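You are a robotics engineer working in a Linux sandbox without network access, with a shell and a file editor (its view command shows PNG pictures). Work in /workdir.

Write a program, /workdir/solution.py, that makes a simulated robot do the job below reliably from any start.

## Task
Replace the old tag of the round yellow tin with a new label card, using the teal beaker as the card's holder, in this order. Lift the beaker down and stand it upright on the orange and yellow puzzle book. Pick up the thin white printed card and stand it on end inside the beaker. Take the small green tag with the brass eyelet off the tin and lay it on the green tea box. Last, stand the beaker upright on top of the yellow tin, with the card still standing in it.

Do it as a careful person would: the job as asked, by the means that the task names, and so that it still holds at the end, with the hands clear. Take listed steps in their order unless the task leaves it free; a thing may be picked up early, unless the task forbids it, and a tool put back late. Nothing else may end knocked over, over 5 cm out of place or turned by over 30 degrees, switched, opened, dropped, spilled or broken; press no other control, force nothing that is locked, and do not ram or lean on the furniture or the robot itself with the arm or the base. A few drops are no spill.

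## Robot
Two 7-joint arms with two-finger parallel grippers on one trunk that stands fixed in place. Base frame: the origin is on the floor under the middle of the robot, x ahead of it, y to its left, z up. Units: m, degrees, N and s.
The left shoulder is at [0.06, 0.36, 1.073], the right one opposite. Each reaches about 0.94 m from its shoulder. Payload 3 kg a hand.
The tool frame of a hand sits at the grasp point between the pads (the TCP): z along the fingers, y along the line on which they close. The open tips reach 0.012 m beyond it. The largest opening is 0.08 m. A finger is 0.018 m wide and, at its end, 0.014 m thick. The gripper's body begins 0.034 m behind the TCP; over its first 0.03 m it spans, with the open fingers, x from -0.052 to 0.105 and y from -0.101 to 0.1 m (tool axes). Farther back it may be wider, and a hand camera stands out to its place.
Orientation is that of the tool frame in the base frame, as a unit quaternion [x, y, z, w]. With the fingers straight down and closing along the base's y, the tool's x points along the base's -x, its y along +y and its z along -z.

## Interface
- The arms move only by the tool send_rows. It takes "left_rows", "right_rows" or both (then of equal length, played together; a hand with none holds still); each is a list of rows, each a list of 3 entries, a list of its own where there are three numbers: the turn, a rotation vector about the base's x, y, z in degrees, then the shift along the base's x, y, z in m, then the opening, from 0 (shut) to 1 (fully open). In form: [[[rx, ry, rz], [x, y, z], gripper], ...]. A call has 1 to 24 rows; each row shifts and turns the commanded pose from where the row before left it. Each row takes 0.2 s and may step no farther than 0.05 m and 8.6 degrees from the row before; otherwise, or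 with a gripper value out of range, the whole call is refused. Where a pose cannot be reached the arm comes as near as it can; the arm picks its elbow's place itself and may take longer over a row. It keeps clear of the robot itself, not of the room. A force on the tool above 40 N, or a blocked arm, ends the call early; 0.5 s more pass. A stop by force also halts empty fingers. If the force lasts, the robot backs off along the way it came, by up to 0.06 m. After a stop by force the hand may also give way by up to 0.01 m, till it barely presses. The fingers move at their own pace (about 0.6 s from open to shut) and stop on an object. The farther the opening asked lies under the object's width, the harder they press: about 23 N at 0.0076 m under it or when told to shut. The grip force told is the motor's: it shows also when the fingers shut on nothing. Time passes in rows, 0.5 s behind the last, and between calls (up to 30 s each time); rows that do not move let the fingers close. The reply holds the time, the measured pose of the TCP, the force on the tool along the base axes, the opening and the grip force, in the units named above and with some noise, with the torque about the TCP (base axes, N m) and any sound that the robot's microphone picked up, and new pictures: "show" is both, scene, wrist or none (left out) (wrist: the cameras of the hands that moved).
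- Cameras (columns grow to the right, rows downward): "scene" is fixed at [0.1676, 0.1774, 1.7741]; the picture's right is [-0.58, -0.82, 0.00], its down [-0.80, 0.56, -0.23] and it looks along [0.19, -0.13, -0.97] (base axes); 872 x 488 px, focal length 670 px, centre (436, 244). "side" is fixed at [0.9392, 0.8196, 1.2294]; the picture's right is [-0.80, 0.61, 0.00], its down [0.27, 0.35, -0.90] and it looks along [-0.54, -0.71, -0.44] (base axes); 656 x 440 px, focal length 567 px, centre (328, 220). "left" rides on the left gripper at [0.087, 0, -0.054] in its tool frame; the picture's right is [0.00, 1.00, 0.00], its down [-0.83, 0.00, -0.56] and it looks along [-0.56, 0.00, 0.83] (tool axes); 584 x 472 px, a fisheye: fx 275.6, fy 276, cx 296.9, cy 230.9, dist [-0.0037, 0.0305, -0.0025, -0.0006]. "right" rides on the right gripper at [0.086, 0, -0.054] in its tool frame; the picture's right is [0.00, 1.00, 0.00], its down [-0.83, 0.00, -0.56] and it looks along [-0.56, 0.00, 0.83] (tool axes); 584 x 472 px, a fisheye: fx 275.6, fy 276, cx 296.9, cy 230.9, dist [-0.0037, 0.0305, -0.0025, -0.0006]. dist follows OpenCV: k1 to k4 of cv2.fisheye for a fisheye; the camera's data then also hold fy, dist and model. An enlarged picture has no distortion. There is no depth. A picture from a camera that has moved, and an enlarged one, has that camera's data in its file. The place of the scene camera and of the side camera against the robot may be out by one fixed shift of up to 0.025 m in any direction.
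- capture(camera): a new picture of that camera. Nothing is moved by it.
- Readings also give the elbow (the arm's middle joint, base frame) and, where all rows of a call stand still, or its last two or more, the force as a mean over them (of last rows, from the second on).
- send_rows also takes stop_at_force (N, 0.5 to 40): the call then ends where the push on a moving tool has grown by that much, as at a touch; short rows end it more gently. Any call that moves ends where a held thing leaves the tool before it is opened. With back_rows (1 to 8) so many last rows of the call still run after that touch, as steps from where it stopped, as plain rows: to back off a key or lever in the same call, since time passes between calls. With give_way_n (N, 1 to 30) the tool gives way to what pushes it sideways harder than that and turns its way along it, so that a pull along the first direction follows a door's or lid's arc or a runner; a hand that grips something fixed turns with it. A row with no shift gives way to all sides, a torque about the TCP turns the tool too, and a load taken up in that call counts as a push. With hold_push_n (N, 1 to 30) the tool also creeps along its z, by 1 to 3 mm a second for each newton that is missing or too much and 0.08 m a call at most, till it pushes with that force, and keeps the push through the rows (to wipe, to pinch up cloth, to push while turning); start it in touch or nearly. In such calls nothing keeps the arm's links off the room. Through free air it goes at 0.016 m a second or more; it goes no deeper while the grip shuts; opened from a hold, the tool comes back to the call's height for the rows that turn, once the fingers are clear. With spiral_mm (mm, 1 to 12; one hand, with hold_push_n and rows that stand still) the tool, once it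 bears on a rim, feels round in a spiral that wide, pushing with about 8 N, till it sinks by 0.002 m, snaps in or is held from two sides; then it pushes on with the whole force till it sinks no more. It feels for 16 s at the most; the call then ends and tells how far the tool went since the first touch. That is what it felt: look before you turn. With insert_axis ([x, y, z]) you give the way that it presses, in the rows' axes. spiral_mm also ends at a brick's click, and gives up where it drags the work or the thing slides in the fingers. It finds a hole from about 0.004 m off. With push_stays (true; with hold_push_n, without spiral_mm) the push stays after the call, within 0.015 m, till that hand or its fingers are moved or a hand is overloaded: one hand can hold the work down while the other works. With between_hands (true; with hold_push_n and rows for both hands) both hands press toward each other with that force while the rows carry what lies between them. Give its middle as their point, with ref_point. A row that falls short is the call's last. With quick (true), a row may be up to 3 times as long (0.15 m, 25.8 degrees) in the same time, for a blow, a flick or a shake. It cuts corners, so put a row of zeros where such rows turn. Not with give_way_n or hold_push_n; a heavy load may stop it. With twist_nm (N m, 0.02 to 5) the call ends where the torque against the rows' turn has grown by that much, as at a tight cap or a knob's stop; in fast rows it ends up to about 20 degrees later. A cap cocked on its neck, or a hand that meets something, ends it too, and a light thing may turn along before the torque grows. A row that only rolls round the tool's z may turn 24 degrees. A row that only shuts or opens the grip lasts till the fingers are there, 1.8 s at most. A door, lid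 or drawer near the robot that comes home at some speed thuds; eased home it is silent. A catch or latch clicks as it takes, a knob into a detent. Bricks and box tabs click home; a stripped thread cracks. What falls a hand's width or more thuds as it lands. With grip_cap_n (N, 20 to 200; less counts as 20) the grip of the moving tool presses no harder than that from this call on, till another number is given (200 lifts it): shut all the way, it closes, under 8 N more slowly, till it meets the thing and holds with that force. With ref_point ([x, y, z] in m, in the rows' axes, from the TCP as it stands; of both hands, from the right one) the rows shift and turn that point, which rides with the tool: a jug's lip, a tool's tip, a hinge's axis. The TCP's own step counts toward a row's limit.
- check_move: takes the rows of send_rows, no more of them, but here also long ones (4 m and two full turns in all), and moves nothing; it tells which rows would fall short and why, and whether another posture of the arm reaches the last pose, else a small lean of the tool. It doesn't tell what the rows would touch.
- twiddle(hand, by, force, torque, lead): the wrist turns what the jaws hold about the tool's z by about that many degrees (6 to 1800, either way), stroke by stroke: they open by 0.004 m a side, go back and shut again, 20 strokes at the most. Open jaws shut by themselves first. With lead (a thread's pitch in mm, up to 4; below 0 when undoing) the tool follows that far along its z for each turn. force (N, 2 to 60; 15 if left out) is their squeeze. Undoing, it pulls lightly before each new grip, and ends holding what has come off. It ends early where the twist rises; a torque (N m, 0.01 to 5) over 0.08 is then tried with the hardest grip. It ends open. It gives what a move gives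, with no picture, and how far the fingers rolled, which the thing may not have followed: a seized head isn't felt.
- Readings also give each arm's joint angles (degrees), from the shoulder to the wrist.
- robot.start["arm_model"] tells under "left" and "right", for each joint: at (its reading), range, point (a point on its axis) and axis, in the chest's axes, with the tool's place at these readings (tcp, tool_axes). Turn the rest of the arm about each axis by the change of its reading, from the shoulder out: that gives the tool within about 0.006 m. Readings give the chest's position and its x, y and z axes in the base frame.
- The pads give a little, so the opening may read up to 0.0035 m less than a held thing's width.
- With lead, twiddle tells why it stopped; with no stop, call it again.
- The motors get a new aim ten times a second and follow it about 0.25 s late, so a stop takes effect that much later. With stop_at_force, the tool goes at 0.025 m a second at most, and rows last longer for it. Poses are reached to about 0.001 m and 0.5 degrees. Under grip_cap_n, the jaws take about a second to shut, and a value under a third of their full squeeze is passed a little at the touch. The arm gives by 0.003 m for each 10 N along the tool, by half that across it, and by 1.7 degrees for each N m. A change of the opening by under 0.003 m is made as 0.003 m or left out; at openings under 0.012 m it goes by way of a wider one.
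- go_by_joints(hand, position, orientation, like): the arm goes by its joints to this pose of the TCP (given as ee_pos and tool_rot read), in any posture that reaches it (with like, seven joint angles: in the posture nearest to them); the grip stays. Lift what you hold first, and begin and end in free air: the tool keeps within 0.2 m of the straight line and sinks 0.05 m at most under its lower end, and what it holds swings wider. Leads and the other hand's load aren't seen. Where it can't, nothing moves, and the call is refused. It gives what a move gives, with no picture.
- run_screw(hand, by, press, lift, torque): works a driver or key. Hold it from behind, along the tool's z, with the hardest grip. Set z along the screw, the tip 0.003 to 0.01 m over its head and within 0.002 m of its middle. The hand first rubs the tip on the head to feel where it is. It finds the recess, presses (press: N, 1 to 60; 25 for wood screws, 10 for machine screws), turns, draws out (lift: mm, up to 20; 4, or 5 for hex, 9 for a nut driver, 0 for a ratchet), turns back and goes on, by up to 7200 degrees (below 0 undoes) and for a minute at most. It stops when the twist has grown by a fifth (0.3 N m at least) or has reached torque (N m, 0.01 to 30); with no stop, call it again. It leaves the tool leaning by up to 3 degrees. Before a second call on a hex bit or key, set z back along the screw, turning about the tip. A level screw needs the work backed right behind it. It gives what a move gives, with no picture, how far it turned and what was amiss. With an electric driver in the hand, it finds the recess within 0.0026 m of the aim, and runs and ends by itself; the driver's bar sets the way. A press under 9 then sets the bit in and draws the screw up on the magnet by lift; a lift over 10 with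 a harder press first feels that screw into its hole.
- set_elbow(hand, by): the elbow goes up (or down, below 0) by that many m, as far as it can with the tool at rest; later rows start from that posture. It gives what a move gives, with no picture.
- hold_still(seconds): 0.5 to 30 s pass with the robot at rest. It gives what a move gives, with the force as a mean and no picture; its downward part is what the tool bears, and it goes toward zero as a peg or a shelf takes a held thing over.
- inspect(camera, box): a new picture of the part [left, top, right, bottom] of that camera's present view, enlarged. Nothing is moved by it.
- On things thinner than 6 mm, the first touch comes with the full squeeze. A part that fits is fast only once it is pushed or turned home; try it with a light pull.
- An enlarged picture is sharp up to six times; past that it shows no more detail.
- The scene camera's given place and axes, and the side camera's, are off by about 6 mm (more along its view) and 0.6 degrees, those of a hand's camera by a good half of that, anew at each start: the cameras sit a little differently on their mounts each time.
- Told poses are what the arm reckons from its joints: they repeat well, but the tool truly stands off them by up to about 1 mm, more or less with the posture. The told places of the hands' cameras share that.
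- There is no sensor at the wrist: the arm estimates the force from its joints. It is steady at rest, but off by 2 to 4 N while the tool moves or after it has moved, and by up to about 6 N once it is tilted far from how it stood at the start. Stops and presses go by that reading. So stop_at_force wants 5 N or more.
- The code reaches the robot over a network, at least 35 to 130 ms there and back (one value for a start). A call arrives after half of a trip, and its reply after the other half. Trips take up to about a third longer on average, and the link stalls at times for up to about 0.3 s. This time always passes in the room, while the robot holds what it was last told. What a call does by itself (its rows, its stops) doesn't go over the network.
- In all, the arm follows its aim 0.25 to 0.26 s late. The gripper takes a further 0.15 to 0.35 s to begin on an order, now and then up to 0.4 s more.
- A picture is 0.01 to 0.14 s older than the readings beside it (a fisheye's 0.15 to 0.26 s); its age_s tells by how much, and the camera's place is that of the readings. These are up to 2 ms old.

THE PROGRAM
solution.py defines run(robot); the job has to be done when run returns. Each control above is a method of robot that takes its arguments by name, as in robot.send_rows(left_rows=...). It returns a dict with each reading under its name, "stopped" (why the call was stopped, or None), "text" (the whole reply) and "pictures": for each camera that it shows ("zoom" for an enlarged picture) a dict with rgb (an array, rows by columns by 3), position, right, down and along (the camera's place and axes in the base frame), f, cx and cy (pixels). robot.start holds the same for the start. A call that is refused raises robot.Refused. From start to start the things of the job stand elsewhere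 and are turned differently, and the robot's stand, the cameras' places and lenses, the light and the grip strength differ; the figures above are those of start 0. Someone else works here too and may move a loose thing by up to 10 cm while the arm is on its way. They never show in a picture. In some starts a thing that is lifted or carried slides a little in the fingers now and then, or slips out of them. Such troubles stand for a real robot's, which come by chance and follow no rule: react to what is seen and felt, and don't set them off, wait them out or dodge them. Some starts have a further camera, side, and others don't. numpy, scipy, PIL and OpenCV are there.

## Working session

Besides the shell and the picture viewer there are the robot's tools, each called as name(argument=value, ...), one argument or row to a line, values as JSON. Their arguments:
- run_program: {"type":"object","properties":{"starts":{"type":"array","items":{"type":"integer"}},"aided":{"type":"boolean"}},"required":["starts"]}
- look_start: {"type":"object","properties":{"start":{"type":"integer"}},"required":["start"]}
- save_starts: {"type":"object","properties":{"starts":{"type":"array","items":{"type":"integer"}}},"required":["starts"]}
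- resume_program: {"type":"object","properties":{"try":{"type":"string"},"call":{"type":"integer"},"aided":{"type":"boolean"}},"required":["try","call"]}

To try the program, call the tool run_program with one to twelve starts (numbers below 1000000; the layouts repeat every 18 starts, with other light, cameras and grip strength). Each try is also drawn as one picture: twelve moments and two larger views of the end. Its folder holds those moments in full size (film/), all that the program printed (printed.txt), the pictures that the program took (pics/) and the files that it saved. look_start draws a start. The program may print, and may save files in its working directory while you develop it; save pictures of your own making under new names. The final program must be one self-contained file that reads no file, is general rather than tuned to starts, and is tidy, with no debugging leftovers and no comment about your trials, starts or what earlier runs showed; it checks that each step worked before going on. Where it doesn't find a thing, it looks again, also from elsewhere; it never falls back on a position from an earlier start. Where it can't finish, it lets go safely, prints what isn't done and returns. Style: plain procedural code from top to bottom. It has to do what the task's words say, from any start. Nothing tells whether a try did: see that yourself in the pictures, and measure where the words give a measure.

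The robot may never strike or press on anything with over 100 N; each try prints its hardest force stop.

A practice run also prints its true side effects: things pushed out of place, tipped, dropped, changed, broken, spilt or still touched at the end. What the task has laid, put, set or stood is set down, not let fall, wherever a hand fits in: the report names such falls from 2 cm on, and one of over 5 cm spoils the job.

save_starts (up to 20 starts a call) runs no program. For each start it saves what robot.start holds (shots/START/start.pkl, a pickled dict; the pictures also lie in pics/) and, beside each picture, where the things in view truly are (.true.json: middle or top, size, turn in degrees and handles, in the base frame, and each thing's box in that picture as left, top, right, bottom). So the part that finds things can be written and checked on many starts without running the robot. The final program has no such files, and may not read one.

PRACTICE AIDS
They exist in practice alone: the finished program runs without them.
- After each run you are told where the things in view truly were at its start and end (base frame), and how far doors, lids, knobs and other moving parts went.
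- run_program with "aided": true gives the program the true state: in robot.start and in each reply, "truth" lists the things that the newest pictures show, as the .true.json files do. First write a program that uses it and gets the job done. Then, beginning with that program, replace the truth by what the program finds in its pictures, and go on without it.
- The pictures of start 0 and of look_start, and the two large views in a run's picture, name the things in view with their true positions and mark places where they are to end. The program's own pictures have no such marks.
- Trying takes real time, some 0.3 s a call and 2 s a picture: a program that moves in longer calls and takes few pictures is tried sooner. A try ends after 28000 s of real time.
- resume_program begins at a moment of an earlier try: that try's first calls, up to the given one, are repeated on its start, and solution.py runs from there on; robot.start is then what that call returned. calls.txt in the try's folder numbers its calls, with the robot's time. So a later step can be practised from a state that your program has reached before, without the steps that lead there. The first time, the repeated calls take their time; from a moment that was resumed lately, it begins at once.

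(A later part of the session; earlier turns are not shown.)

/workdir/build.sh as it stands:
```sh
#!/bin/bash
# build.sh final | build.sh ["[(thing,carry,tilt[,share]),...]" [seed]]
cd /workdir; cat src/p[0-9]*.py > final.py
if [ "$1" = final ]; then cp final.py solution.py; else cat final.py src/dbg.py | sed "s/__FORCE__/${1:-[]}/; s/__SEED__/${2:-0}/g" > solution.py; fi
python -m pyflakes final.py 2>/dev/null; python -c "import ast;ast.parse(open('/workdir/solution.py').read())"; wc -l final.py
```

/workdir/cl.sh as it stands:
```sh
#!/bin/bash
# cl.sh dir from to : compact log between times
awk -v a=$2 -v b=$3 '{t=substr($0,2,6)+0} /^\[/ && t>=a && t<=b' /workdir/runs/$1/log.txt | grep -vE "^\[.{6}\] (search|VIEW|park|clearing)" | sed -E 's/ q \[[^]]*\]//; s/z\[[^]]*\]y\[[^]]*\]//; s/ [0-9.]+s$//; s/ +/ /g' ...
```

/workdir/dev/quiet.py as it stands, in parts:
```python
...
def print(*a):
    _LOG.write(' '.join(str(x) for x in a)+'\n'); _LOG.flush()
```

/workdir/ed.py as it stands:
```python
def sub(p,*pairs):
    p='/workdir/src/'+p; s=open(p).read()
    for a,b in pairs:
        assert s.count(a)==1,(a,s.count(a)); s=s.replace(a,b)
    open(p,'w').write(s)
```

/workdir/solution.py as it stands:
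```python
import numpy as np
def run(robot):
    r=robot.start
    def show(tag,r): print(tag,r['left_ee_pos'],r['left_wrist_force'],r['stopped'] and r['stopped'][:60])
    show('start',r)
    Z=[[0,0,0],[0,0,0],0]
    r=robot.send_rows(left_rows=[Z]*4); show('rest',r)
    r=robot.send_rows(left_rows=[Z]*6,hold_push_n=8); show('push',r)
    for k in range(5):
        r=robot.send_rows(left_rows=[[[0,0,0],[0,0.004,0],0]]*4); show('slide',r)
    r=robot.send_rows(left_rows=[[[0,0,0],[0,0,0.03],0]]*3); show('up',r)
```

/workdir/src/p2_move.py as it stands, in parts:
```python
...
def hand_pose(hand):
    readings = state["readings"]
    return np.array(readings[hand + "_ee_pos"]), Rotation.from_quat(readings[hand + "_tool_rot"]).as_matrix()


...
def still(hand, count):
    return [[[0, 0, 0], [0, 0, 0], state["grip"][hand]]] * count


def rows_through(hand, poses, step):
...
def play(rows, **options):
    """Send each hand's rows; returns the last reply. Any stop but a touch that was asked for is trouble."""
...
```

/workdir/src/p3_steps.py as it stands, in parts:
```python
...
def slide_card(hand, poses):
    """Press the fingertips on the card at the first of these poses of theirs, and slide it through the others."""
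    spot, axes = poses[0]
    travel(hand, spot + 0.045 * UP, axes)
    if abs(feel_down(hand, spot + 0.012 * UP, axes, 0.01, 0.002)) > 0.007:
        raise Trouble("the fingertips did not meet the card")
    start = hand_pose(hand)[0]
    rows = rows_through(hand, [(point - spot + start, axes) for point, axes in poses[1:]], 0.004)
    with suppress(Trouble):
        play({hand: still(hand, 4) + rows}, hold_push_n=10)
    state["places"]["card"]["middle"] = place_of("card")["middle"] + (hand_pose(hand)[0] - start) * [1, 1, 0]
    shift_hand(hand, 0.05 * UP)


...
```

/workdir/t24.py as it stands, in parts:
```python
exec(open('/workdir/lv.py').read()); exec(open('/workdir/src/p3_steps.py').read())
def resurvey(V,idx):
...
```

```bash
cd /workdir; python - <<'E'
from ed import sub
sub('p3_steps.py',("""    start = hand_pose(hand)[0]
    rows = rows_through(hand, [(point - spot + start, axes) for point, axes in poses[1:]], 0.004)
    with suppress(Trouble):
        play({hand: still(hand, 4) + rows}, hold_push_n=10)
""","""    play({hand: still(hand, 6)}, hold_push_n=8)
    start = hand_pose(hand)[0]
    play({hand: rows_through(hand, [(point - spot + start, axes) for point, axes in poses[1:]], 0.004)}, stop_at_force=20)
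"""))
E
./build.sh "[('card',1,0,0.85),('card',1,0,0.5),('card',1,0,0.35)]" 7
```

```text
1388 final.py
```

run_program(
  starts=[10,6,1,3],
  aided=true,
)

```text
start 10: the program ran to its end; ended at 616 s after 279 calls; force stops 0; side effects: none; picture: runs/036_start10/film.png
truly, at the start (base frame, m): picnic beaker middle [0.48, 0.345, 0.755], turned -90.0 degrees; puzzle book middle [0.373, -0.324, 0.634], turned -82.0 degrees; code card middle [0.53, 0.125, 0.76], turned -90.0 degrees; tarp tab with an open eyelet middle [0.745, 0.151, 0.687], turned -90.0 degrees; tea box middle [0.48, 0.345, 0.667], turned -90.0 degrees; mint tin middle [0.745, 0.151, 0.655], turned -90.0 degrees; candles box middle [0.53, 0.125, 0.695], turned -90.0 degrees; card box middle [0.294, 0.043, 0.662], turned -115.0 degrees; snack packet middle [0.456, -0.155, 0.64], turned -65.0 degrees
truly, at the end (base frame, m): picnic beaker middle [0.746, 0.15, 0.73], turned -105.0 degrees; puzzle book middle [0.373, -0.324, 0.634], turned -82.0 degrees; code card middle [0.747, 0.149, 0.735], turned -34.0 degrees; tarp tab with an open eyelet middle [0.48, 0.344, 0.712], turned -90.0 degrees; tea box middle [0.48, 0.345, 0.667], turned -90.0 degrees; mint tin middle [0.745, 0.151, 0.655], turned -90.0 degrees
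truly, parts that move: fan rotor turns from 0 (shut) to 360 (open) degrees: 0 at the start, 0 to 0 on the way, 0 at the end; fan speed key slides from 0 (shut) to 3 (open) mm: -0 at the start, -0 to -0 on the way, -0 at the end; speaker key slides from 0 (shut) to 3 (open) mm: -0 at the start, -0 to -0 on the way, -0 at the end
Trouble: forced slip

start 6: the program ran to its end; ended at 682 s after 306 calls; force stops 3, the hardest at 40 N; side effects: none; picture: runs/036_start6/film.png
truly, at the start (base frame, m): picnic beaker middle [0.48, 0.395, 0.755], turned -90.0 degrees; puzzle book middle [0.373, -0.274, 0.634], turned -82.0 degrees; code card middle [0.53, 0.175, 0.76], turned -90.0 degrees; tarp tab with an open eyelet middle [0.745, 0.201, 0.687], turned -90.0 degrees; tea box middle [0.48, 0.395, 0.667], turned -90.0 degrees; mint tin middle [0.745, 0.201, 0.655], turned -90.0 degrees; fan rotor middle [0.821, -0.269, 0.996], turned to 0.0 degrees (shut 0.0, open 360.0); speaker key middle [0.762, -0.015, 0.716], slid to -0.0 (shut 0.0, open 0.003); cordless fan middle [0.822, -0.263, 0.867], turned -98.0 degrees; candles box middle [0.53, 0.175, 0.695], turned -90.0 degrees; portable speaker middle [0.762, -0.015, 0.672], turned -98.0 degrees
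truly, at the end (base frame, m): picnic beaker middle [0.746, 0.199, 0.73], turned -108.0 degrees; puzzle book middle [0.373, -0.274, 0.634], turned -82.0 degrees; code card middle [0.747, 0.201, 0.735], turned -133.0 degrees; tarp tab with an open eyelet middle [0.481, 0.395, 0.712], turned -90.0 degrees; tea box middle [0.48, 0.395, 0.667], turned -90.0 degrees; mint tin middle [0.745, 0.201, 0.655], turned -90.0 degrees
truly, parts that move: fan rotor turns from 0 (shut) to 360 (open) degrees: 0 at the start, 0 to 0 on the way, 0 at the end; speaker key slides from 0 (shut) to 3 (open) mm: -0 at the start, -0 to -0 on the way, -0 at the end; fan speed key slides from 0 (shut) to 3 (open) mm: -0 at the start, -0 to -0 on the way, -0 at the end
Trouble: forced slip

start 1: the program ran to its end; ended at 1074 s after 463 calls; force stops 4, the hardest at 40 N; side effects: none; picture: runs/036_start1/film.png
truly, at the start (base frame, m): picnic beaker middle [0.48, 0.345, 0.755], turned -90.0 degrees; puzzle book middle [0.373, -0.324, 0.634], turned -82.0 degrees; code card middle [0.53, 0.125, 0.76], turned -90.0 degrees; tarp tab with an open eyelet middle [0.745, 0.151, 0.687], turned -90.0 degrees; tea box middle [0.48, 0.345, 0.667], turned -90.0 degrees; mint tin middle [0.745, 0.151, 0.655], turned -90.0 degrees; speaker key middle [0.762, -0.065, 0.716], slid to -0.0 (shut 0.0, open 0.003); fan rotor middle [0.821, -0.319, 0.996], turned to 0.0 degrees (shut 0.0, open 360.0); candles box middle [0.53, 0.125, 0.695], turned -90.0 degrees; cordless fan middle [0.822, -0.313, 0.867], turned -98.0 degrees; portable speaker middle [0.762, -0.065, 0.672], turned -98.0 degrees; snack packet middle [0.456, -0.155, 0.64], turned -65.0 degrees;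 low bamboo table middle [0.58, 0.045, 0.316], turned -90.0 degrees; fan speed key middle [0.764, -0.26, 0.667], slid to -0.0 (shut 0.0, open 0.003)
truly, at the end (base frame, m): picnic beaker middle [0.746, 0.151, 0.73], turned -136.0 degrees; puzzle book middle [0.372, -0.324, 0.634], turned -82.0 degrees; code card middle [0.746, 0.15, 0.735], turned 31.0 degrees; tarp tab with an open eyelet middle [0.48, 0.345, 0.712], turned -90.0 degrees; tea box middle [0.48, 0.345, 0.667], turned -90.0 degrees; mint tin middle [0.745, 0.151, 0.655], turned -90.0 degrees
truly, parts that move: speaker key slides from 0 (shut) to 3 (open) mm: -0 at the start, -0 to -0 on the way, -0 at the end; fan rotor turns from 0 (shut) to 360 (open) degrees: 0 at the start, 0 to 0 on the way, 0 at the end; fan speed key slides from 0 (shut) to 3 (open) mm: -0 at the start, -0 to -0 on the way, -0 at the end
Trouble: forced slip
Trouble: the card is not to be seen in the beaker
Trouble: the beaker had to be put in the open first
Trouble: the card does not slide to the table's edge

start 3: the program ran to its end; ended at 638 s after 263 calls; force stops 0; side effects: none; picture: runs/036_start3/film.png
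truly, at the start (base frame, m): picnic beaker middle [0.48, 0.345, 0.755], turned -90.0 degrees; puzzle book middle [0.373, -0.324, 0.634], turned -82.0 degrees; code card middle [0.53, 0.125, 0.76], turned -90.0 degrees; tarp tab with an open eyelet middle [0.745, 0.151, 0.687], turned -90.0 degrees; tea box middle [0.48, 0.345, 0.667], turned -90.0 degrees; mint tin middle [0.745, 0.151, 0.655], turned -90.0 degrees; candles box middle [0.53, 0.125, 0.695], turned -90.0 degrees; snack packet middle [0.456, -0.155, 0.64], turned -65.0 degrees; fan rotor middle [0.821, -0.319, 0.996], turned to 0.0 degrees (shut 0.0, open 360.0); speaker key middle [0.762, -0.065, 0.716], slid to -0.0 (shut 0.0, open 0.003); card box middle [0.294, 0.043, 0.662], turned -115.0 degrees; cordless fan middle [0.822, -0.313, 0.867], turned -98.0 degrees
truly, at the end (base frame, m): picnic beaker middle [0.747, 0.15, 0.73], turned -105.0 degrees; puzzle book middle [0.373, -0.324, 0.634], turned -82.0 degrees; code card middle [0.749, 0.151, 0.735], turned 38.0 degrees; tarp tab with an open eyelet middle [0.481, 0.344, 0.712], turned -90.0 degrees; tea box middle [0.48, 0.345, 0.667], turned -90.0 degrees; mint tin middle [0.745, 0.151, 0.655], turned -90.0 degrees
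truly, parts that move: fan rotor turns from 0 (shut) to 360 (open) degrees: 0 at the start, 0 to 0 on the way, 0 at the end; speaker key slides from 0 (shut) to 3 (open) mm: -0 at the start, -0 to -0 on the way, -0 at the end; fan speed key slides from 0 (shut) to 3 (open) mm: -0 at the start, -0 to -0 on the way, -0 at the end
Trouble: forced slip
Trouble: the fingertips did not meet the card
```

```bash
cd /workdir; for s in 1 6; do echo == $s; awk '/FORCED/{f=1} f' runs/036_start$s/log.txt | grep -E "PRINT|locate card|STOP.*(40 N|passed)|table_edge" | sed -E 's/ lean 0.0//; s/ [0-9.]+s$//; s/\(the read.*//' | cut -c1-120; done; grep -B4 -A2 "40 N" runs/036_start6/log.txt | sed -E 's/z\[[^]]*\]//' | cut -c1-230
```

```text
== 1
[ 129.0] PRINT Trouble: forced slip
[ 187.5] PRINT Trouble: the card is not to be seen in the beaker
[ 263.0] PRINT Trouble: the beaker had to be put in the open first
[ 315.2] locate card .  -> True [ 0.384  -0.306   0.6378] yaw 125.1 s 0.98 TRUE err [ 1.   1.  -0.2]
[ 340.9] locate card .  -> True [ 0.3155 -0.2313  0.6381] yaw 118.1 s 0.99 TRUE err [0.5 0.7 0.1]
[ 363.7] locate card .  -> False [ 0.307  -0.1987  0.6363] yaw 118.2 s 0.98 TRUE err [1.  0.3 1.3]
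[ 377.7] STOP call 141 stopped in row 7 (right hand): the force on the tool passed its limit at 40 N 
[ 383.4] locate card .  -> True [ 0.3064 -0.1832  0.6324] yaw 117.9 s 0.98 TRUE err [ 1.4  0.8 -1.6]
[ 406.9] locate card .  -> False [ 0.3061 -0.1813  0.6301] yaw 115.8 s 1.00 TRUE err [0.1 0.7 0.1]
[ 426.9] locate card .  -> True [ 0.3062 -0.157   0.6302] yaw 115.8 s 0.99 TRUE err [0.2 1.  0.2]
[ 444.4] locate card .  -> True [ 0.3061 -0.1547  0.6304] yaw 115.7 s 0.99 TRUE err [0.1 1.3 0.4]
[ 462.6] locate card .  -> True [ 0.3066 -0.1498  0.6302] yaw 115.5 s 0.99 TRUE err [0.6 1.2 0.2]
[ 482.8] locate card .  -> True [ 0.3066 -0.1337  0.6303] yaw 116.9 s 0.98 TRUE err [0.6 1.3 0.3]
[ 490.2] STOP call 194 stopped in row 20 (right hand): the force on the tool passed its limit at 40 N 
[ 496.5] STOP call 196 stopped in row 5 (right hand): the force on the tool passed its limit at 40 N 
[ 503.2] locate card .  -> True [ 0.306  -0.1252  0.6302] yaw 116.8 s 0.99 TRUE err [-0.   0.8  0.2]
[ 523.9] locate card .  -> True [ 0.3067 -0.1137  0.6306] yaw 116.6 s 1.00 TRUE err [0.7 1.3 0.6]
[ 550.9] locate card .  -> True [ 0.3533 -0.038   0.6303] yaw 115.7 s 0.99 TRUE err [0.3 1.  0.3]
[ 587.8] locate card .  -> True [3.924e-01 2.000e-04 6.298e-01] yaw 121.6 s 1.00 TRUE err [-0.6  0.2 -0.2]
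[ 616.1] locate card .  -> True [0.4292 0.0651 0.6297] yaw 125.0 s 1.00 TRUE err [-0.8  1.1 -0.3]
[ 642.5] locate card .  -> True [0.4209 0.1382 0.6299] yaw 129.2 s 0.99 TRUE err [-0.1  0.2 -0.1]
[ 650.3] STOP call 259 stopped in row 18 (left hand): the force on the tool passed its limit at 40 N 
[ 667.5] locate card .  -> False [0.3586 0.199  0.6298] yaw 131.0 s 0.98 TRUE err [-0.4  0.  -0.2]
[ 694.2] locate card .  -> True [0.3211 0.2715 0.6297] yaw 128.7 s 0.99 TRUE err [-0.9  0.5 -0.3]
[ 718.2] locate card .  -> False [0.321  0.3242 0.6298] yaw 128.4 s 0.98 TRUE err [-1.   0.2 -0.2]
[ 742.5] locate card . 0.6284288996193231  -> True [0.3213 0.3996 0.6284] yaw 127.4 s 1.00 TRUE err [-0.7  0.6 -1.6]
[ 742.5] table_edge . [0.3213 0.3996 0.6284] [0. 1. 0.]  -> [0.3213 0.5446 0.6284] 
[ 758.6] locate card . 0.6284288996193231  -> True [0.3214 0.4075 0.6284] yaw 105.8 s 1.00 TRUE err [-0.6  0.5 -1.6]
[ 758.6] table_edge . [0.3214 0.4075 0.6284] [0. 1. 0.]  -> [0.3214 0.5445 0.6284] 
[ 776.5] PRINT Trouble: the card does not slide to the table's edge
[ 827.5] locate card . 0.6284288996193231  -> True [0.3211 0.4859 0.6284] yaw 93.3 s 1.00 TRUE err [ 0.1 -0.1 -1.6]
[ 827.5] table_edge . [0.3211 0.4859 0.6284] [0. 1. 0.]  -> [0.3211 0.5449 0.6284] 
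[ 842.4] locate card . 0.6284288996193231  -> True [0.3216 0.4899 0.6284] yaw 90.8 s 1.00 TRUE err [-0.4 -0.1 -1.6]
[ 842.4] table_edge . [0.3216 0.4899 0.6284] [0. 1. 0.]  -> [0.3216 0.5449 0.6284] 
[ 858.0] locate card . 0.6284288996193231  -> True [0.3229 0.5068 0.6284] yaw 89.7 s 1.00 TRUE err [-0.1 -0.2 -1.6]
[ 858.0] table_edge . [0.3229 0.5068 0.6284] [0. 1. 0.]  -> [0.3229 0.5448 0.6284] 
[ 872.2] locate card . 0.6284288996193231  -> True [0.3233 0.5164 0.6284] yaw 89.9 s 1.00 TRUE err [-0.7  0.4 -1.6]
[ 872.2] table_edge . [0.3233 0.5164 0.6284] [0. 1. 0.]  -> [0.3233 0.5454 0.6284] 
[ 922.3] locate card .  -> True [0.323  0.5163 0.6296] yaw 89.8 s 1.00 TRUE err [-1.   0.3 -0.4]
== 6
[ 131.0] PRINT Trouble: forced slip
[ 185.5] locate card .  -> True [ 0.3918 -0.0244  0.6294] yaw 130.5 s 0.98 TRUE err [-1.2 -1.4 -0.6]
[ 202.2] STOP call 77 stopped in row 7 (right hand): the force on the tool passed its limit at 40 N 
[ 209.8] locate card .  -> True [ 0.4025 -0.0138  0.6295] yaw 130.4 s 0.99 TRUE err [-1.5 -1.8 -0.5]
[ 225.6] STOP call 87 stopped in row 14 (right hand): the force on the tool passed its limit at 40 N 
[ 242.5] locate card .  -> True [0.4206 0.0102 0.631 ] yaw 130.4 s 1.00 TRUE err [-0.4  1.2  1. ]
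[ 276.0] locate card .  -> True [0.4292 0.085  0.6306] yaw 126.6 s 1.00 TRUE err [-0.8  1.   0.6]
[ 285.2] STOP call 108 stopped in row 18 (left hand): the force on the tool passed its limit at 40 N 
[ 301.7] locate card .  -> True [0.4301 0.1603 0.6306] yaw 127.5 s 1.00 TRUE err [-0.9  0.3  0.6]
[ 328.0] locate card .  -> True [0.3785 0.2267 0.6305] yaw 129.4 s 0.94 TRUE err [-0.5  0.7  0.5]
[ 352.9] locate card .  -> True [0.3222 0.2998 0.6305] yaw 130.6 s 0.97 TRUE err [-0.8 -0.2  0.5]
[ 376.9] locate card .  -> True [0.322  0.3715 0.6305] yaw 132.0 s 0.98 TRUE err [-1.  -0.5  0.5]
[ 397.5] locate card .  -> True [0.3224 0.389  0.6311] yaw 131.7 s 0.99 TRUE err [-0.6 -1.   1.1]
[ 421.5] locate card . 0.6319574266526732  -> True [0.3232 0.4522 0.632 ] yaw 131.7 s 1.00 TRUE err [-1.8 -0.8  2. ]
[ 421.5] table_edge . [0.3232 0.4522 0.632 ] [0. 1. 0.]  -> [0.3232 0.5902 0.632 ] 
[ 443.9] locate card . 0.6319574266526732  -> False [0.3244 0.5249 0.632 ] yaw 102.5 s 1.00 TRUE err [-1.6 -1.1  2. ]
[ 443.9] table_edge . [0.3244 0.5249 0.632 ] [0. 1. 0.]  -> [0.3244 0.5929 0.632 ] 
[ 459.8] locate card . 0.6319574266526732  -> True [0.3249 0.5344 0.632 ] yaw 94.3 s 1.00 TRUE err [-1.1 -0.6  2. ]
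[ 459.8] table_edge . [0.3249 0.5344 0.632 ] [0. 1. 0.]  -> [0.3249 0.5924 0.632 ] 
[ 474.2] locate card . 0.6319574266526732  -> True [0.3246 0.5377 0.632 ] yaw 92.1 s 1.00 TRUE err [-1.4 -1.3  2. ]
[ 474.2] table_edge . [0.3246 0.5377 0.632 ] [0. 1. 0.]  -> [0.3246 0.5927 0.632 ] 
[ 489.9] locate card . 0.6319574266526732  -> True [0.3251 0.5553 0.632 ] yaw 91.1 s 1.00 TRUE err [-1.9 -0.7  2. ]
[ 489.9] table_edge . [0.3251 0.5553 0.632 ] [0. 1. 0.]  -> [0.3251 0.5933 0.632 ] 
[ 505.0] locate card . 0.6319574266526732  -> True [0.3252 0.5635 0.632 ] yaw 90.5 s 1.00 TRUE err [-1.8 -0.5  2. ]
[ 505.0] table_edge . [0.3252 0.5635 0.632 ] [0. 1. 0.]  -> [0.3252 0.5935 0.632 ] 
[ 519.6] locate card . 0.6319574266526732  -> True [0.3248 0.5694 0.632 ] yaw 90.2 s 1.00 TRUE err [-2.2 -0.6  2. ]
[ 519.6] table_edge . [0.3248 0.5694 0.632 ] [0. 1. 0.]  -> [0.3248 0.5934 0.632 ] 
[ 530.9] locate card .  -> True [0.326  0.5692 0.631 ] yaw 90.2 s 1.00 TRUE err [-1.  -0.8  1. ]
[ 196.0] move right [ 0.3812 -0.0335  0.6744] y[0.7  0.71 0.  ]  -> False at [ 0.3816 -0.0342  0.674 ] q [38, 41, 2, 136, -23, 4, 108] F [0.6, -1.0, 0.5] o 0.0 2.0s
[ 196.0] travel right [ 0.3812 -0.0335  0.6744] y[0.7  0.71 0.  ]  -> None at [ 0.3816 -0.0342  0.674 ] q [38, 41, 2, 136, -23, 4, 108] F [0.6, -1.0, 0.5] o 0.0 10.2s
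[ 196.0] STOP call 75 stopped in row 19 (right hand): touch 
[ 200.4] move right [ 0.3812 -0.0335  0.6314] y[0.7  0.71 0.  ] {'step': 0.002, 'feel': 6} -> True at [ 0.3817 -0.0335  0.6428] q [44, 46, 0, 134, -9, 0, 98] F [-0.9, -1.3, 0.7] o 0.0 11.2s
[ 202.2] STOP call 77 stopped in row 7 (right hand): the force on the tool passed its limit at 40 N (the readings are from after the
[ 205.2] move right [ 0.3933 -0.0217  0.6928]  -> False at [ 0.3939 -0.0218  0.6921] q [42, 38, 1, 135, -8, 7, 96] F [-0.2, 0.1, -0.5] o 0.0 3.6s
[ 205.2] park left  -> None at [0.35   0.4997 1.15  ] q [-21, -44, -4, 146, -3, 78, -23] F [0.5, 0.1, -1.4] o 0.0796 0.0s
--
[ 219.6] move right [ 0.3919 -0.0229  0.6745] y[0.7  0.71 0.  ]  -> False at [ 0.3917 -0.0231  0.6746] q [43, 41, 1, 134, -6, 5, 95] F [-0.4, -0.2, 0.1] o 0.0 2.1s
[ 219.6] travel right [ 0.3919 -0.0229  0.6745] y[0.7  0.71 0.  ]  -> None at [ 0.3917 -0.0231  0.6746] q [43, 41, 1, 134, -6, 5, 95] F [-0.4, -0.2, 0.1] o 0.0 10.7s
[ 219.6] STOP call 85 stopped in row 18 (right hand): touch 
[ 223.7] move right [ 0.3919 -0.0229  0.6315] y[0.7  0.71 0.  ] {'step': 0.002, 'feel': 6} -> True at [ 0.3918 -0.0235  0.6426] q [44, 47, 0, 131, -6, 2, 95] F [-0.2, -0.5, 1.2] o 0.0 11.6s
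[ 225.6] STOP call 87 stopped in row 14 (right hand): the force on the tool passed its limit at 40 N (the readings are from after th
[ 229.8] move right [0.4191 0.0101 0.6928]  -> False at [0.4185 0.0095 0.693 ] q [44, 41, 1, 128, -4, 12, 94] F [0.1, -0.8, -0.1] o 0.0 3.6s
[ 236.6] park right  -> None at [ 0.2495 -0.6204  1.1504] q [-49, -44, -4, 146, -2, 78, -51] F [0.6, 0.1, 0.1] o 0.0 17.0s
--
[ 276.0] first_reachable . card  -> plan left cost 4.12     12.4s
[ 282.0] set_grip left 0  -> 0.0  1.9s
[ 285.2] move left [0.4404 0.0934 0.6756] y[-0.14  0.99  0.  ]  -> False at [0.4399 0.093  0.6751] q [32, 41, 1, 135, -11, 4, 52] F [0.3, -1.6, -2.6] o 0.0 5.1s
[ 285.2] travel left [0.4404 0.0934 0.6756] y[-0.14  0.99  0.  ]  -> None at [0.4399 0.093  0.6751] q [32, 41, 1, 135, -11, 4, 52] F [0.3, -1.6, -2.6] o 0.0 9.9s
[ 285.2] STOP call 108 stopped in row 18 (left hand): the force on the tool passed its limit at 40 N (the readings are from after the
[ 289.4] move left [0.4404 0.0934 0.6326] y[-0.14  0.99  0.  ] {'step': 0.002, 'feel': 6} -> True at [0.4402 0.0934 0.6439] q [33, 46, 0, 132, -11, 1, 53] F [-0.5, -0.5, -0.8] o 0.0101 11.0s
[ 297.6] move left [0.4408 0.1716 0.6938]  -> False at [0.4397 0.173  0.6904] q [23, 36, 0, 144, -14, 0, 46] F [0.0, -1.4, -0.2] o 0.0 4.2s
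```

```bash
cd /workdir; ./cl.sh 036_start1 400 505 175 | grep -v check | cut -c1-175 | grep -vE "set_grip|first_reach|travel"; ./cl.sh 036_start6 440 520 175 | grep -vE "check|set_grip|first_reach|travel"; grep -E "'feel': 6" runs/036_start1/log.txt | sed -E 's/.* at //' | cut -c1-100 | sed -n 4,30p
```

```text
[ 403.8] move right [ 0.3068 -0.1352 0.697 ] -> False at [ 0.3066 -0.1351 0.6968] F [-0.3, -0.3, -2.0] o 0.0
[ 406.9] locate card . -> False [ 0.3061 -0.1813 0.6301] yaw 115.8 lean 0.0 s 1.00 TRUE err [0.1 0.7 0.1]
[ 414.4] STOP call 158 stopped in row 18 (right hand): touch 
[ 418.5] move right [ 0.3056 -0.2126 0.6321] {'step': 0.002, 'feel': 6} -> True at [ 0.306 -0.213 0.6433] F [-0.4, -1.7, -0.6] o 0.0
[ 420.3] STOP call 160 stopped in row 10 (right hand): touch 
[ 423.9] move right [ 0.3066 -0.1858 0.6933] -> False at [ 0.3061 -0.1869 0.6899] F [1.2, -0.4, -1.4] o 0.0
[ 426.9] locate card . -> True [ 0.3062 -0.157 0.6302] yaw 115.8 lean 0.0 s 0.99 TRUE err [0.2 1. 0.2]
[ 433.3] STOP call 167 stopped in row 18 (right hand): touch 
[ 437.5] move right [ 0.3058 -0.1883 0.6322] {'step': 0.002, 'feel': 6} -> True at [ 0.3062 -0.1874 0.6432] F [0.8, -0.9, 0.2] o 0.0
[ 439.3] STOP call 169 stopped in row 4 (right hand): touch l
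[ 441.6] move right [ 0.3061 -0.1824 0.6931] -> False at [ 0.3058 -0.1835 0.6931] F [2.9, 1.3, -2.6] o 0.0
[ 444.4] locate card . -> True [ 0.3061 -0.1547 0.6304] yaw 115.7 lean 0.0 s 0.99 TRUE err [0.1 1.3 0.4]
[ 451.3] STOP call 176 stopped in row 18 (right hand): touch 
[ 455.6] move right [ 0.3056 -0.186 0.6324] {'step': 0.002, 'feel': 6} -> True at [ 0.3042 -0.1869 0.6431] F [1.7, 0.3, -1.5] o 0.0
[ 457.4] STOP call 178 stopped in row 4 (right hand): touch l
[ 459.8] move right [ 0.3045 -0.1797 0.6931] -> False at [ 0.3047 -0.1798 0.6936] F [0.5, -1.1, -2.4] o 0.0
[ 462.6] locate card . -> True [ 0.3066 -0.1498 0.6302] yaw 115.5 lean 0.0 s 0.99 TRUE err [0.6 1.2 0.2]
[ 469.6] STOP call 185 stopped in row 19 (right hand): touch 
[ 474.1] move right [ 0.3186 -0.175 0.6322] {'step': 0.002, 'feel': 6} -> True at [ 0.319 -0.1744 0.6431] F [0.3, -0.6, -1.1] o 0.0
[ 475.9] STOP call 187 stopped in row 7 (right hand): touch l
[ 479.0] move right [ 0.3193 -0.1594 0.6932] -> False at [ 0.319 -0.1592 0.6929] F [0.7, 0.1, -1.1] o 0.0
[ 482.8] locate card . -> True [ 0.3066 -0.1337 0.6303] yaw 116.9 lean 0.0 s 0.98 TRUE err [0.6 1.3 0.3]
[ 490.2] STOP call 194 stopped in row 20 (right hand): the force on the tool passed its limit at 40 N (the readings are from after th
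[ 494.7] move right [ 0.3066 -0.1337 0.6323] {'step': 0.002, 'feel': 6} -> True at [ 0.3069 -0.1334 0.6433] F [0.1, -0.2, -2.7] o 0.0
[ 496.5] STOP call 196 stopped in row 5 (right hand): the force on the tool passed its limit at 40 N (the readings are from after the
[ 498.9] move right [ 0.3059 -0.1224 0.6932] -> False at [ 0.3062 -0.1229 0.6931] F [0.4, -0.2, -2.9] o 0.0
[ 503.2] locate card . -> True [ 0.306 -0.1252 0.6302] yaw 116.8 lean 0.0 s 0.99 TRUE err [-0. 0.8 0.2]
[ 440.9] move left [0.3234 0.5678 0.6935] -> False at [0.3231 0.5686 0.6915] F [-0.4, -1.7, -1.9] o 0.0399
[ 443.9] locate card . 0.6319574266526732 -> False [0.3244 0.5249 0.632 ] yaw 102.5 lean 0.0 s 1.00 TRUE err [-1.6 -1.1 2. ]
[ 443.9] table_edge . [0.3244 0.5249 0.632 ] [0. 1. 0.] -> [0.3244 0.5929 0.632 ] 
[ 447.2] move left [0.3244 0.5249 0.677 ] -> False at [0.3246 0.5247 0.6776] F [-1.5, 0.4, -0.5] o 0.0399
[ 447.2] STOP call 183 stopped in row 19 (left hand): touch l
[ 451.6] move left [0.3244 0.5249 0.634 ] {'step': 0.002, 'feel': 6} -> True at [0.3246 0.5245 0.6437] F [-0.3, -1.2, 0.0] o 0.0399
[ 453.4] STOP call 185 stopped in row 8 (left hand): touch li
[ 456.7] move left [0.3251 0.541 0.6937] -> False at [0.3244 0.5412 0.6908] F [-1.4, 0.1, -1.4] o 0.0399
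[ 459.8] locate card . 0.6319574266526732 -> True [0.3249 0.5344 0.632 ] yaw 94.3 lean 0.0 s 1.00 TRUE err [-1.1 -0.6 2. ]
[ 459.8] table_edge . [0.3249 0.5344 0.632 ] [0. 1. 0.] -> [0.3249 0.5924 0.632 ] 
[ 462.4] STOP call 191 stopped in row 19 (left hand): touch l
[ 466.8] move left [0.3249 0.5344 0.634 ] {'step': 0.002, 'feel': 6} -> True at [0.325 0.535 0.6438] F [-0.2, 0.5, -0.4] o 0.0399
[ 468.7] STOP call 193 stopped in row 4 (left hand): touch li
[ 471.1] move left [0.3246 0.5378 0.6938] -> False at [0.3252 0.538 0.6932] F [0.6, -0.9, -0.4] o 0.0399
[ 474.2] locate card . 0.6319574266526732 -> True [0.3246 0.5377 0.632 ] yaw 92.1 lean 0.0 s 1.00 TRUE err [-1.4 -1.3 2. ]
[ 474.2] table_edge . [0.3246 0.5377 0.632 ] [0. 1. 0.] -> [0.3246 0.5927 0.632 ] 
[ 477.0] STOP call 199 stopped in row 18 (left hand): touch l
[ 481.2] move left [0.3246 0.5377 0.634 ] {'step': 0.002, 'feel': 6} -> True at [0.3243 0.5382 0.644 ] F [0.6, -1.6, -1.3] o 0.0399
[ 486.9] move left [0.325 0.5721 0.6936] -> False at [0.3246 0.5732 0.6907] F [1.4, -0.7, 0.0] o 0.0399
[ 489.9] locate card . 0.6319574266526732 -> True [0.3251 0.5553 0.632 ] yaw 91.1 lean 0.0 s 1.00 TRUE err [-1.9 -0.7 2. ]
[ 489.9] table_edge . [0.3251 0.5553 0.632 ] [0. 1. 0.] -> [0.3251 0.5933 0.632 ] 
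[ 492.7] STOP call 207 stopped in row 19 (left hand): touch l
[ 497.1] move left [0.3251 0.5553 0.634 ] {'step': 0.002, 'feel': 6} -> True at [0.3256 0.5556 0.6437] F [0.5, 1.8, 1.1] o 0.0399
[ 501.9] move left [0.3255 0.5728 0.6938] -> False at [0.3259 0.5735 0.6914] F [0.5, -0.4, -0.3] o 0.0399
[ 505.0] locate card . 0.6319574266526732 -> True [0.3252 0.5635 0.632 ] yaw 90.5 lean 0.0 s 1.00 TRUE err [-1.8 -0.5 2. ]
[ 505.0] table_edge . [0.3252 0.5635 0.632 ] [0. 1. 0.] -> [0.3252 0.5935 0.632 ] 
[ 507.8] STOP call 215 stopped in row 19 (left hand): touch l
[ 512.2] move left [0.3252 0.5635 0.634 ] {'step': 0.002, 'feel': 6} -> True at [0.3239 0.5634 0.644 ] F [0.0, -0.6, 0.2] o 0.0399
[ 516.5] move left [0.3243 0.5723 0.6938] -> False at [0.3244 0.5735 0.6918] F [-0.1, -0.6, -1.0] o 0.0399
[ 519.6] locate card . 0.6319574266526732 -> True [0.3248 0.5694 0.632 ] yaw 90.2 lean 0.0 s 1.00 TRUE err [-2.2 -0.6 2. ]
[ 519.6] table_edge . [0.3248 0.5694 0.632 ] [0. 1. 0.] -> [0.3248 0.5934 0.632 ] 
[ 0.315  -0.2319  0.6511] q [42, 47, -19, 158, -32, -26, 46] F [1.5, -0.4, -0.3] o 0.0 15.1s
[ 0.3074 -0.1989  0.6465] q [46, 47, -16, 156, -28, -25, 57] F [1.5, -0.3, 1.2] o 0.0 15.3s
[ 0.3069 -0.2148  0.6507] q [47, 47, -21, 157, -36, -26, 60] F [-1.2, 0.3, 0.9] o 0.0 12.4s
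[ 0.3072 -0.2148  0.6506] q [47, 47, -21, 157, -36, -26, 60] F [0.3, 1.4, 1.8] o 0.0 4.6s
[ 0.306  -0.213   0.6433] q [50, 50, -22, 156, -37, -29, 62] F [-0.4, -1.7, -0.6] o 0.0 13.7s
[ 0.3062 -0.1874  0.6432] q [54, 49, -23, 153, -42, -26, 68] F [0.8, -0.9, 0.2] o 0.0 11.8s
[ 0.3042 -0.1869  0.6431] q [56, 51, -26, 153, -46, -28, 71] F [1.7, 0.3, -1.5] o 0.0 10.7s
[ 0.319  -0.1744  0.6431] q [48, 47, -18, 152, -39, -22, 92] F [0.3, -0.6, -1.1] o 0.0 12.8s
[ 0.3069 -0.1334  0.6433] q [15, 46, 11, 137, -110, 8, 16] F [0.1, -0.2, -2.7] o 0.0 11.7s
[ 0.3073 -0.1251  0.643 ] q [19, 46, 9, 137, -109, 7, 15] F [0.4, -1.7, 0.1] o 0.0 15.4s
[ 0.3068 -0.1128  0.6435] q [24, 46, 6, 136, -106, 5, 15] F [-0.3, -0.7, 1.0] o 0.0 14.0s
[ 0.3781 -0.0561  0.6433] q [52, 46, -1, 134, 40, 1, 99] F [2.4, -0.5, -0.3] o 0.0 12.4s
[ 0.4065 -0.024   0.643 ] q [42, 49, 3, 122, -17, 9, 73] F [1.2, 2.3, 0.5] o 0.0 12.2s
[0.4419 0.0729 0.6433] q [32, 47, 2, 129, -21, 4, 60] F [0.8, 1.3, 0.7] o 0.0 12.9s
[0.4312 0.1466 0.6432] q [27, 45, -2, 137, -27, -3, 51] F [0.9, 0.3, 2.9] o 0.0061 15.0s
[0.3586 0.1982 0.6431] q [46, 50, -26, 144, -63, -22, 2] F [1.8, 1.0, 1.9] o 0.0 13.9s
[0.3217 0.2707 0.6433] q [29, 48, -12, 159, -20, -27, 19] F [0.8, 0.7, 2.4] o 0.0 14.5s
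[0.3215 0.3237 0.6434] q [18, 48, -12, 161, -18, -30, 18] F [0.9, 0.4, 1.5] o 0.0 12.4s
[0.3218 0.3993 0.6432] q [0, 48, -10, 161, -16, -30, 45] F [0.9, 1.5, 0.7] o 0.0399 14.8s
[0.3214 0.4079 0.6433] q [3, 49, -16, 160, -24, -30, 29] F [1.3, 2.4, 2.1] o 0.0399 14.9s
[0.3211 0.4864 0.6433] q [-22, 46, -4, 158, -7, -24, -16] F [1.1, 0.2, 1.9] o 0.0399 15.0s
[0.3214 0.4892 0.6431] q [-22, 46, -6, 158, -10, -24, -16] F [2.2, 0.6, 0.4] o 0.0399 15.0s
[0.3227 0.5068 0.6433] q [-24, 46, -7, 157, -13, -22, -17] F [1.9, 0.8, 1.2] o 0.0399 14.3s
[ 0.3715 -0.3251  0.7222] q [59, 61, 6, 85, -17, 15, 11] F [0.2, 1.3, 1.8] o 0.0692 11.5s
[0.7438 0.1518 0.697 ] q [9, 63, 10, 78, -15, 40, -22] F [1.9, 1.5, 1.7] o 0.0323 4.4s
[0.4789 0.3455 0.7224] q [-6, 30, 3, 147, -23, 4, -27] F [2.0, 1.2, 1.7] o 0.0129 12.3s
[0.7451 0.1516 0.7675] q [-12, 56, 30, 95, -58, 22, 37] F [0.9, 1.6, 2.0] o 0.0692 10.8s
```

```bash
cd /workdir; cat > solution.py <<'E'
import numpy as np
def run(robot):
    r=robot.start
    def show(tag,r): print(tag,r['right_ee_pos'],r['right_wrist_force'],r['right_joint angles'][5],r['stopped'] and r['stopped'][:70])
    show('start',r)
    Z=[[0,0,0],[0,0,0],0]
    for push,opt,step,n in ((8,{},0.004,4),(8,{},0.004,16),(8,{'stop_at_force':20},0.004,16),(5,{},0.002,24),(5,{},0.008,8)):
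        r=robot.send_rows(right_rows=[Z]*6,hold_push_n=push); show(f'--push {push} {opt} {step} {n}',r)
        y0=r['right_ee_pos'][1]
        for k in range(3 if n==4 else 1):
            r=robot.send_rows(right_rows=[[[0,0,0],[0,step,0],0]]*n,**opt); show('slide',r)
        d=y0-r['right_ee_pos'][1]
        r=robot.send_rows(right_rows=[[[0,0,0],[0,d/12,0],0]]*12); show('back',r)
    r=robot.send_rows(right_rows=[[[0,0,0],[0,0,0.03],0]]*3); show('up',r)
E
```

```text
(no output)
```

resume_program(
  try="036_start1",
  call=167,
  aided=true,
)

```text
start 1: the program ran to its end; ended at 479 s after 18 calls; force stops 2, the hardest at 40 N; side effects: none; picture: runs/037_start1/film.png
truly, at the start (base frame, m): picnic beaker middle [0.48, 0.345, 0.755], turned -90.0 degrees; puzzle book middle [0.373, -0.324, 0.634], turned -82.0 degrees; code card middle [0.53, 0.125, 0.76], turned -90.0 degrees; tarp tab with an open eyelet middle [0.745, 0.151, 0.687], turned -90.0 degrees; tea box middle [0.48, 0.345, 0.667], turned -90.0 degrees; mint tin middle [0.745, 0.151, 0.655], turned -90.0 degrees; speaker key middle [0.762, -0.065, 0.716], slid to -0.0 (shut 0.0, open 0.003); fan rotor middle [0.821, -0.319, 0.996], turned to 0.0 degrees (shut 0.0, open 360.0); candles box middle [0.53, 0.125, 0.695], turned -90.0 degrees; cordless fan middle [0.822, -0.313, 0.867], turned -98.0 degrees; portable speaker middle [0.762, -0.065, 0.672], turned -98.0 degrees; snack packet middle [0.456, -0.155, 0.64], turned -65.0 degrees; low bamboo table middle [0.58, 0.045, 0.316], turned -90.0 degrees; fan speed key middle [0.764, -0.26, 0.667], slid to -0.0 (shut 0.0, open 0.003)
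truly, at the end (base frame, m): picnic beaker middle [0.651, 0.36, 0.68], turned -88.0 degrees; puzzle book middle [0.372, -0.324, 0.634], turned -82.0 degrees; code card middle [0.308, -0.157, 0.63], turned -65.0 degrees; tarp tab with an open eyelet middle [0.745, 0.151, 0.687], turned -90.0 degrees; tea box middle [0.48, 0.345, 0.667], turned -90.0 degrees; mint tin middle [0.745, 0.151, 0.655], turned -90.0 degrees; snack packet middle [0.456, -0.155, 0.64], turned -65.0 degrees; card box middle [0.294, 0.043, 0.662], turned -115.0 degrees; leather handbag middle [0.612, -0.342, 0.717], turned -140.0 degrees; candles box middle [0.53, 0.125, 0.695], turned -90.0 degrees; low bamboo table middle [0.58, 0.045, 0.316], turned -90.0 degrees
truly, parts that move: speaker key slides from 0 (shut) to 3 (open) mm: -0 at the start, -0 to -0 on the way, -0 at the end; fan rotor turns from 0 (shut) to 360 (open) degrees: 0 at the start, 0 to 0 on the way, 0 at the end; fan speed key slides from 0 (shut) to 3 (open) mm: -0 at the start, -0 to -0 on the way, -0 at the end
start [0.3064, -0.1872, 0.6434] [0.8, -0.9, 0.2] -26.4 stopped in row 18 (right hand): the force on the tool changed by as mu
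--push 8 {} 0.004 4 [0.3063, -0.1871, 0.6433] [0.0, -1.9, 8.2] -26.5 None
slide [0.3059, -0.1728, 0.6432] [0.5, -6.2, 11.0] -24.3 None
slide [0.306, -0.1559, 0.643] [2.0, -3.9, 8.8] -22.0 None
slide [0.306, -0.1398, 0.6431] [0.6, -6.1, 10.1] -19.6 None
back [0.3064, -0.1841, 0.6432] [-0.1, 2.9, 8.6] -25.9 None
--push 8 {} 0.004 16 [0.306, -0.185, 0.643] [0.0, 0.6, 9.4] -26.0 None
slide [0.3057, -0.1223, 0.6431] [-0.1, -4.6, 8.5] -17.0 None
back [0.3065, -0.1821, 0.6433] [1.8, 2.8, 8.5] -25.5 None
--push 8 {'stop_at_force': 20} 0.004 16 [0.3065, -0.1822, 0.6432] [1.7, 2.9, 7.8] -25.5 None
slide [0.3058, -0.1641, 0.6433] [0.0, -0.4, 5.5] -22.8 stopped in row 7 (right hand): the force on the tool changed by as muc
back [0.3062, -0.18, 0.6431] [0.7, 3.0, 8.7] -25.1 None
--push 5 {} 0.002 24 [0.306, -0.1807, 0.6433] [1.5, 2.2, 5.3] -25.2 None
slide [0.3059, -0.146, 0.6432] [0.2, -0.8, -0.8] -20.0 stopped in row 20 (right hand): the force on the tool passed its limit
back [0.3057, -0.1812, 0.6432] [-0.7, 0.6, -0.3] -24.6 None
--push 5 {} 0.008 8 [0.3059, -0.1809, 0.6432] [-1.2, -0.1, 5.5] -24.7 None
slide [0.3058, -0.1168, 0.6432] [-1.0, -3.2, 6.0] -16.0 None
back [0.3062, -0.1797, 0.6432] [1.4, 1.1, 5.2] -24.3 None
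up [0.3052, -0.1805, 0.7312] [1.4, 0.2, -1.6] -9.9 None
```

```bash
cd /workdir; python - <<'E'
from ed import sub
sub('p3_steps.py',("""    play({hand: rows_through(hand, [(point - spot + start, axes) for point, axes in poses[1:]], 0.004)}, stop_at_force=20)
""","""    with suppress(Trouble):
        play({hand: rows_through(hand, [(point - spot + start, axes) for point, axes in poses[1:]], 0.007)})
"""))
E
./build.sh "[('card',1,0,0.85),('card',1,0,0.5),('card',1,0,0.35)]" 7
```

```text
1389 final.py
```

run_program(
  starts=[6,1,9,2],
  aided=true,
)

```text
start 6: the program ran to its end; ended at 591 s after 265 calls; force stops 3, the hardest at 40 N; side effects: none; picture: runs/038_start6/film.png
truly, at the start (base frame, m): picnic beaker middle [0.48, 0.395, 0.755], turned -90.0 degrees; puzzle book middle [0.373, -0.274, 0.634], turned -82.0 degrees; code card middle [0.53, 0.175, 0.76], turned -90.0 degrees; tarp tab with an open eyelet middle [0.745, 0.201, 0.687], turned -90.0 degrees; tea box middle [0.48, 0.395, 0.667], turned -90.0 degrees; mint tin middle [0.745, 0.201, 0.655], turned -90.0 degrees; fan rotor middle [0.821, -0.269, 0.996], turned to 0.0 degrees (shut 0.0, open 360.0); speaker key middle [0.762, -0.015, 0.716], slid to -0.0 (shut 0.0, open 0.003); cordless fan middle [0.822, -0.263, 0.867], turned -98.0 degrees; candles box middle [0.53, 0.175, 0.695], turned -90.0 degrees; portable speaker middle [0.762, -0.015, 0.672], turned -98.0 degrees
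truly, at the end (base frame, m): picnic beaker middle [0.746, 0.201, 0.73], turned -108.0 degrees; puzzle book middle [0.373, -0.274, 0.634], turned -82.0 degrees; code card middle [0.748, 0.202, 0.735], turned 26.0 degrees; tarp tab with an open eyelet middle [0.482, 0.395, 0.712], turned -90.0 degrees; tea box middle [0.48, 0.395, 0.667], turned -90.0 degrees; mint tin middle [0.745, 0.201, 0.655], turned -90.0 degrees
truly, parts that move: fan rotor turns from 0 (shut) to 360 (open) degrees: 0 at the start, 0 to 0 on the way, 0 at the end; speaker key slides from 0 (shut) to 3 (open) mm: -0 at the start, -0 to -0 on the way, -0 at the end; fan speed key slides from 0 (shut) to 3 (open) mm: -0 at the start, -0 to -0 on the way, -0 at the end
Trouble: forced slip

start 1: the program ran to its end; ended at 783 s after 356 calls; force stops 3, the hardest at 40 N; side effects: none; picture: runs/038_start1/film.png
truly, at the start (base frame, m): picnic beaker middle [0.48, 0.345, 0.755], turned -90.0 degrees; puzzle book middle [0.373, -0.324, 0.634], turned -82.0 degrees; code card middle [0.53, 0.125, 0.76], turned -90.0 degrees; tarp tab with an open eyelet middle [0.745, 0.151, 0.687], turned -90.0 degrees; tea box middle [0.48, 0.345, 0.667], turned -90.0 degrees; mint tin middle [0.745, 0.151, 0.655], turned -90.0 degrees; speaker key middle [0.762, -0.065, 0.716], slid to -0.0 (shut 0.0, open 0.003); fan rotor middle [0.821, -0.319, 0.996], turned to 0.0 degrees (shut 0.0, open 360.0); candles box middle [0.53, 0.125, 0.695], turned -90.0 degrees; cordless fan middle [0.822, -0.313, 0.867], turned -98.0 degrees; portable speaker middle [0.762, -0.065, 0.672], turned -98.0 degrees; snack packet middle [0.456, -0.155, 0.64], turned -65.0 degrees; low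 bamboo table middle [0.58, 0.045, 0.316], turned -90.0 degrees; fan speed key middle [0.764, -0.26, 0.667], slid to -0.0 (shut 0.0, open 0.003)
truly, at the end (base frame, m): picnic beaker middle [0.745, 0.151, 0.73], turned -135.0 degrees; puzzle book middle [0.372, -0.323, 0.634], turned -82.0 degrees; code card middle [0.745, 0.152, 0.735], turned 52.0 degrees; tarp tab with an open eyelet middle [0.481, 0.345, 0.712], turned -90.0 degrees; tea box middle [0.48, 0.345, 0.667], turned -90.0 degrees; mint tin middle [0.745, 0.151, 0.655], turned -90.0 degrees
truly, parts that move: speaker key slides from 0 (shut) to 3 (open) mm: -0 at the start, -0 to -0 on the way, -0 at the end; fan rotor turns from 0 (shut) to 360 (open) degrees: 0 at the start, 0 to 0 on the way, 0 at the end; fan speed key slides from 0 (shut) to 3 (open) mm: -0 at the start, -0 to -0 on the way, -0 at the end
Trouble: forced slip
Trouble: the beaker had to be put in the open first

start 9: the program ran to its end; ended at 609 s after 276 calls; force stops 3, the hardest at 40 N; side effects: none; picture: runs/038_start9/film.png
truly, at the start (base frame, m): picnic beaker middle [0.53, 0.395, 0.755], turned -90.0 degrees; puzzle book middle [0.423, -0.274, 0.634], turned -82.0 degrees; code card middle [0.58, 0.175, 0.76], turned -90.0 degrees; tarp tab with an open eyelet middle [0.795, 0.201, 0.687], turned -90.0 degrees; tea box middle [0.53, 0.395, 0.667], turned -90.0 degrees; mint tin middle [0.795, 0.201, 0.655], turned -90.0 degrees; fan rotor middle [0.871, -0.269, 0.996], turned to 0.0 degrees (shut 0.0, open 360.0); cordless fan middle [0.872, -0.263, 0.867], turned -98.0 degrees; speaker key middle [0.812, -0.015, 0.716], slid to -0.0 (shut 0.0, open 0.003); portable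 speaker middle [0.812, -0.015, 0.672], turned -98.0 degrees; candles box middle [0.58, 0.175, 0.695], turned -90.0 degrees; snack packet middle [0.506, -0.105, 0.64], turned -65.0 degrees
truly, at the end (base frame, m): picnic beaker middle [0.795, 0.2, 0.73], turned -109.0 degrees; puzzle book middle [0.423, -0.274, 0.634], turned -82.0 degrees; code card middle [0.796, 0.202, 0.735], turned -120.0 degrees; tarp tab with an open eyelet middle [0.531, 0.396, 0.712], turned -90.0 degrees; tea box middle [0.53, 0.395, 0.667], turned -90.0 degrees; mint tin middle [0.795, 0.201, 0.655], turned -90.0 degrees
truly, parts that move: fan rotor turns from 0 (shut) to 360 (open) degrees: 0 at the start, 0 to 0 on the way, 0 at the end; speaker key slides from 0 (shut) to 3 (open) mm: -0 at the start, -0 to -0 on the way, -0 at the end; fan speed key slides from 0 (shut) to 3 (open) mm: -0 at the start, -0 to -0 on the way, -0 at the end
Trouble: forced slip

start 2: the program ran to its end; ended at 607 s after 271 calls; force stops 1, the hardest at 40 N; side effects: none; picture: runs/038_start2/film.png
truly, at the start (base frame, m): picnic beaker middle [0.48, 0.345, 0.755], turned -90.0 degrees; puzzle book middle [0.373, -0.324, 0.634], turned -82.0 degrees; code card middle [0.53, 0.125, 0.76], turned -90.0 degrees; tarp tab with an open eyelet middle [0.745, 0.151, 0.687], turned -90.0 degrees; tea box middle [0.48, 0.345, 0.667], turned -90.0 degrees; mint tin middle [0.745, 0.151, 0.655], turned -90.0 degrees; fan rotor middle [0.821, -0.319, 0.996], turned to 0.0 degrees (shut 0.0, open 360.0); cordless fan middle [0.822, -0.314, 0.867], turned -98.0 degrees; speaker key middle [0.762, -0.066, 0.716], slid to -0.0 (shut 0.0, open 0.003); candles box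 middle [0.53, 0.125, 0.695], turned -90.0 degrees
truly, at the end (base frame, m): picnic beaker middle [0.746, 0.149, 0.73], turned -105.0 degrees; puzzle book middle [0.373, -0.324, 0.634], turned -82.0 degrees; code card middle [0.747, 0.149, 0.735], turned 102.0 degrees; tarp tab with an open eyelet middle [0.481, 0.345, 0.712], turned -90.0 degrees; tea box middle [0.48, 0.345, 0.667], turned -90.0 degrees; mint tin middle [0.745, 0.151, 0.655], turned -90.0 degrees
truly, parts that move: fan rotor turns from 0 (shut) to 360 (open) degrees: 0 at the start, 0 to 0 on the way, 0 at the end; speaker key slides from 0 (shut) to 3 (open) mm: -0 at the start, -0 to -0 on the way, -0 at the end; fan speed key slides from 0 (shut) to 3 (open) mm: -0 at the start, -0 to -0 on the way, -0 at the end
Trouble: forced slip
```

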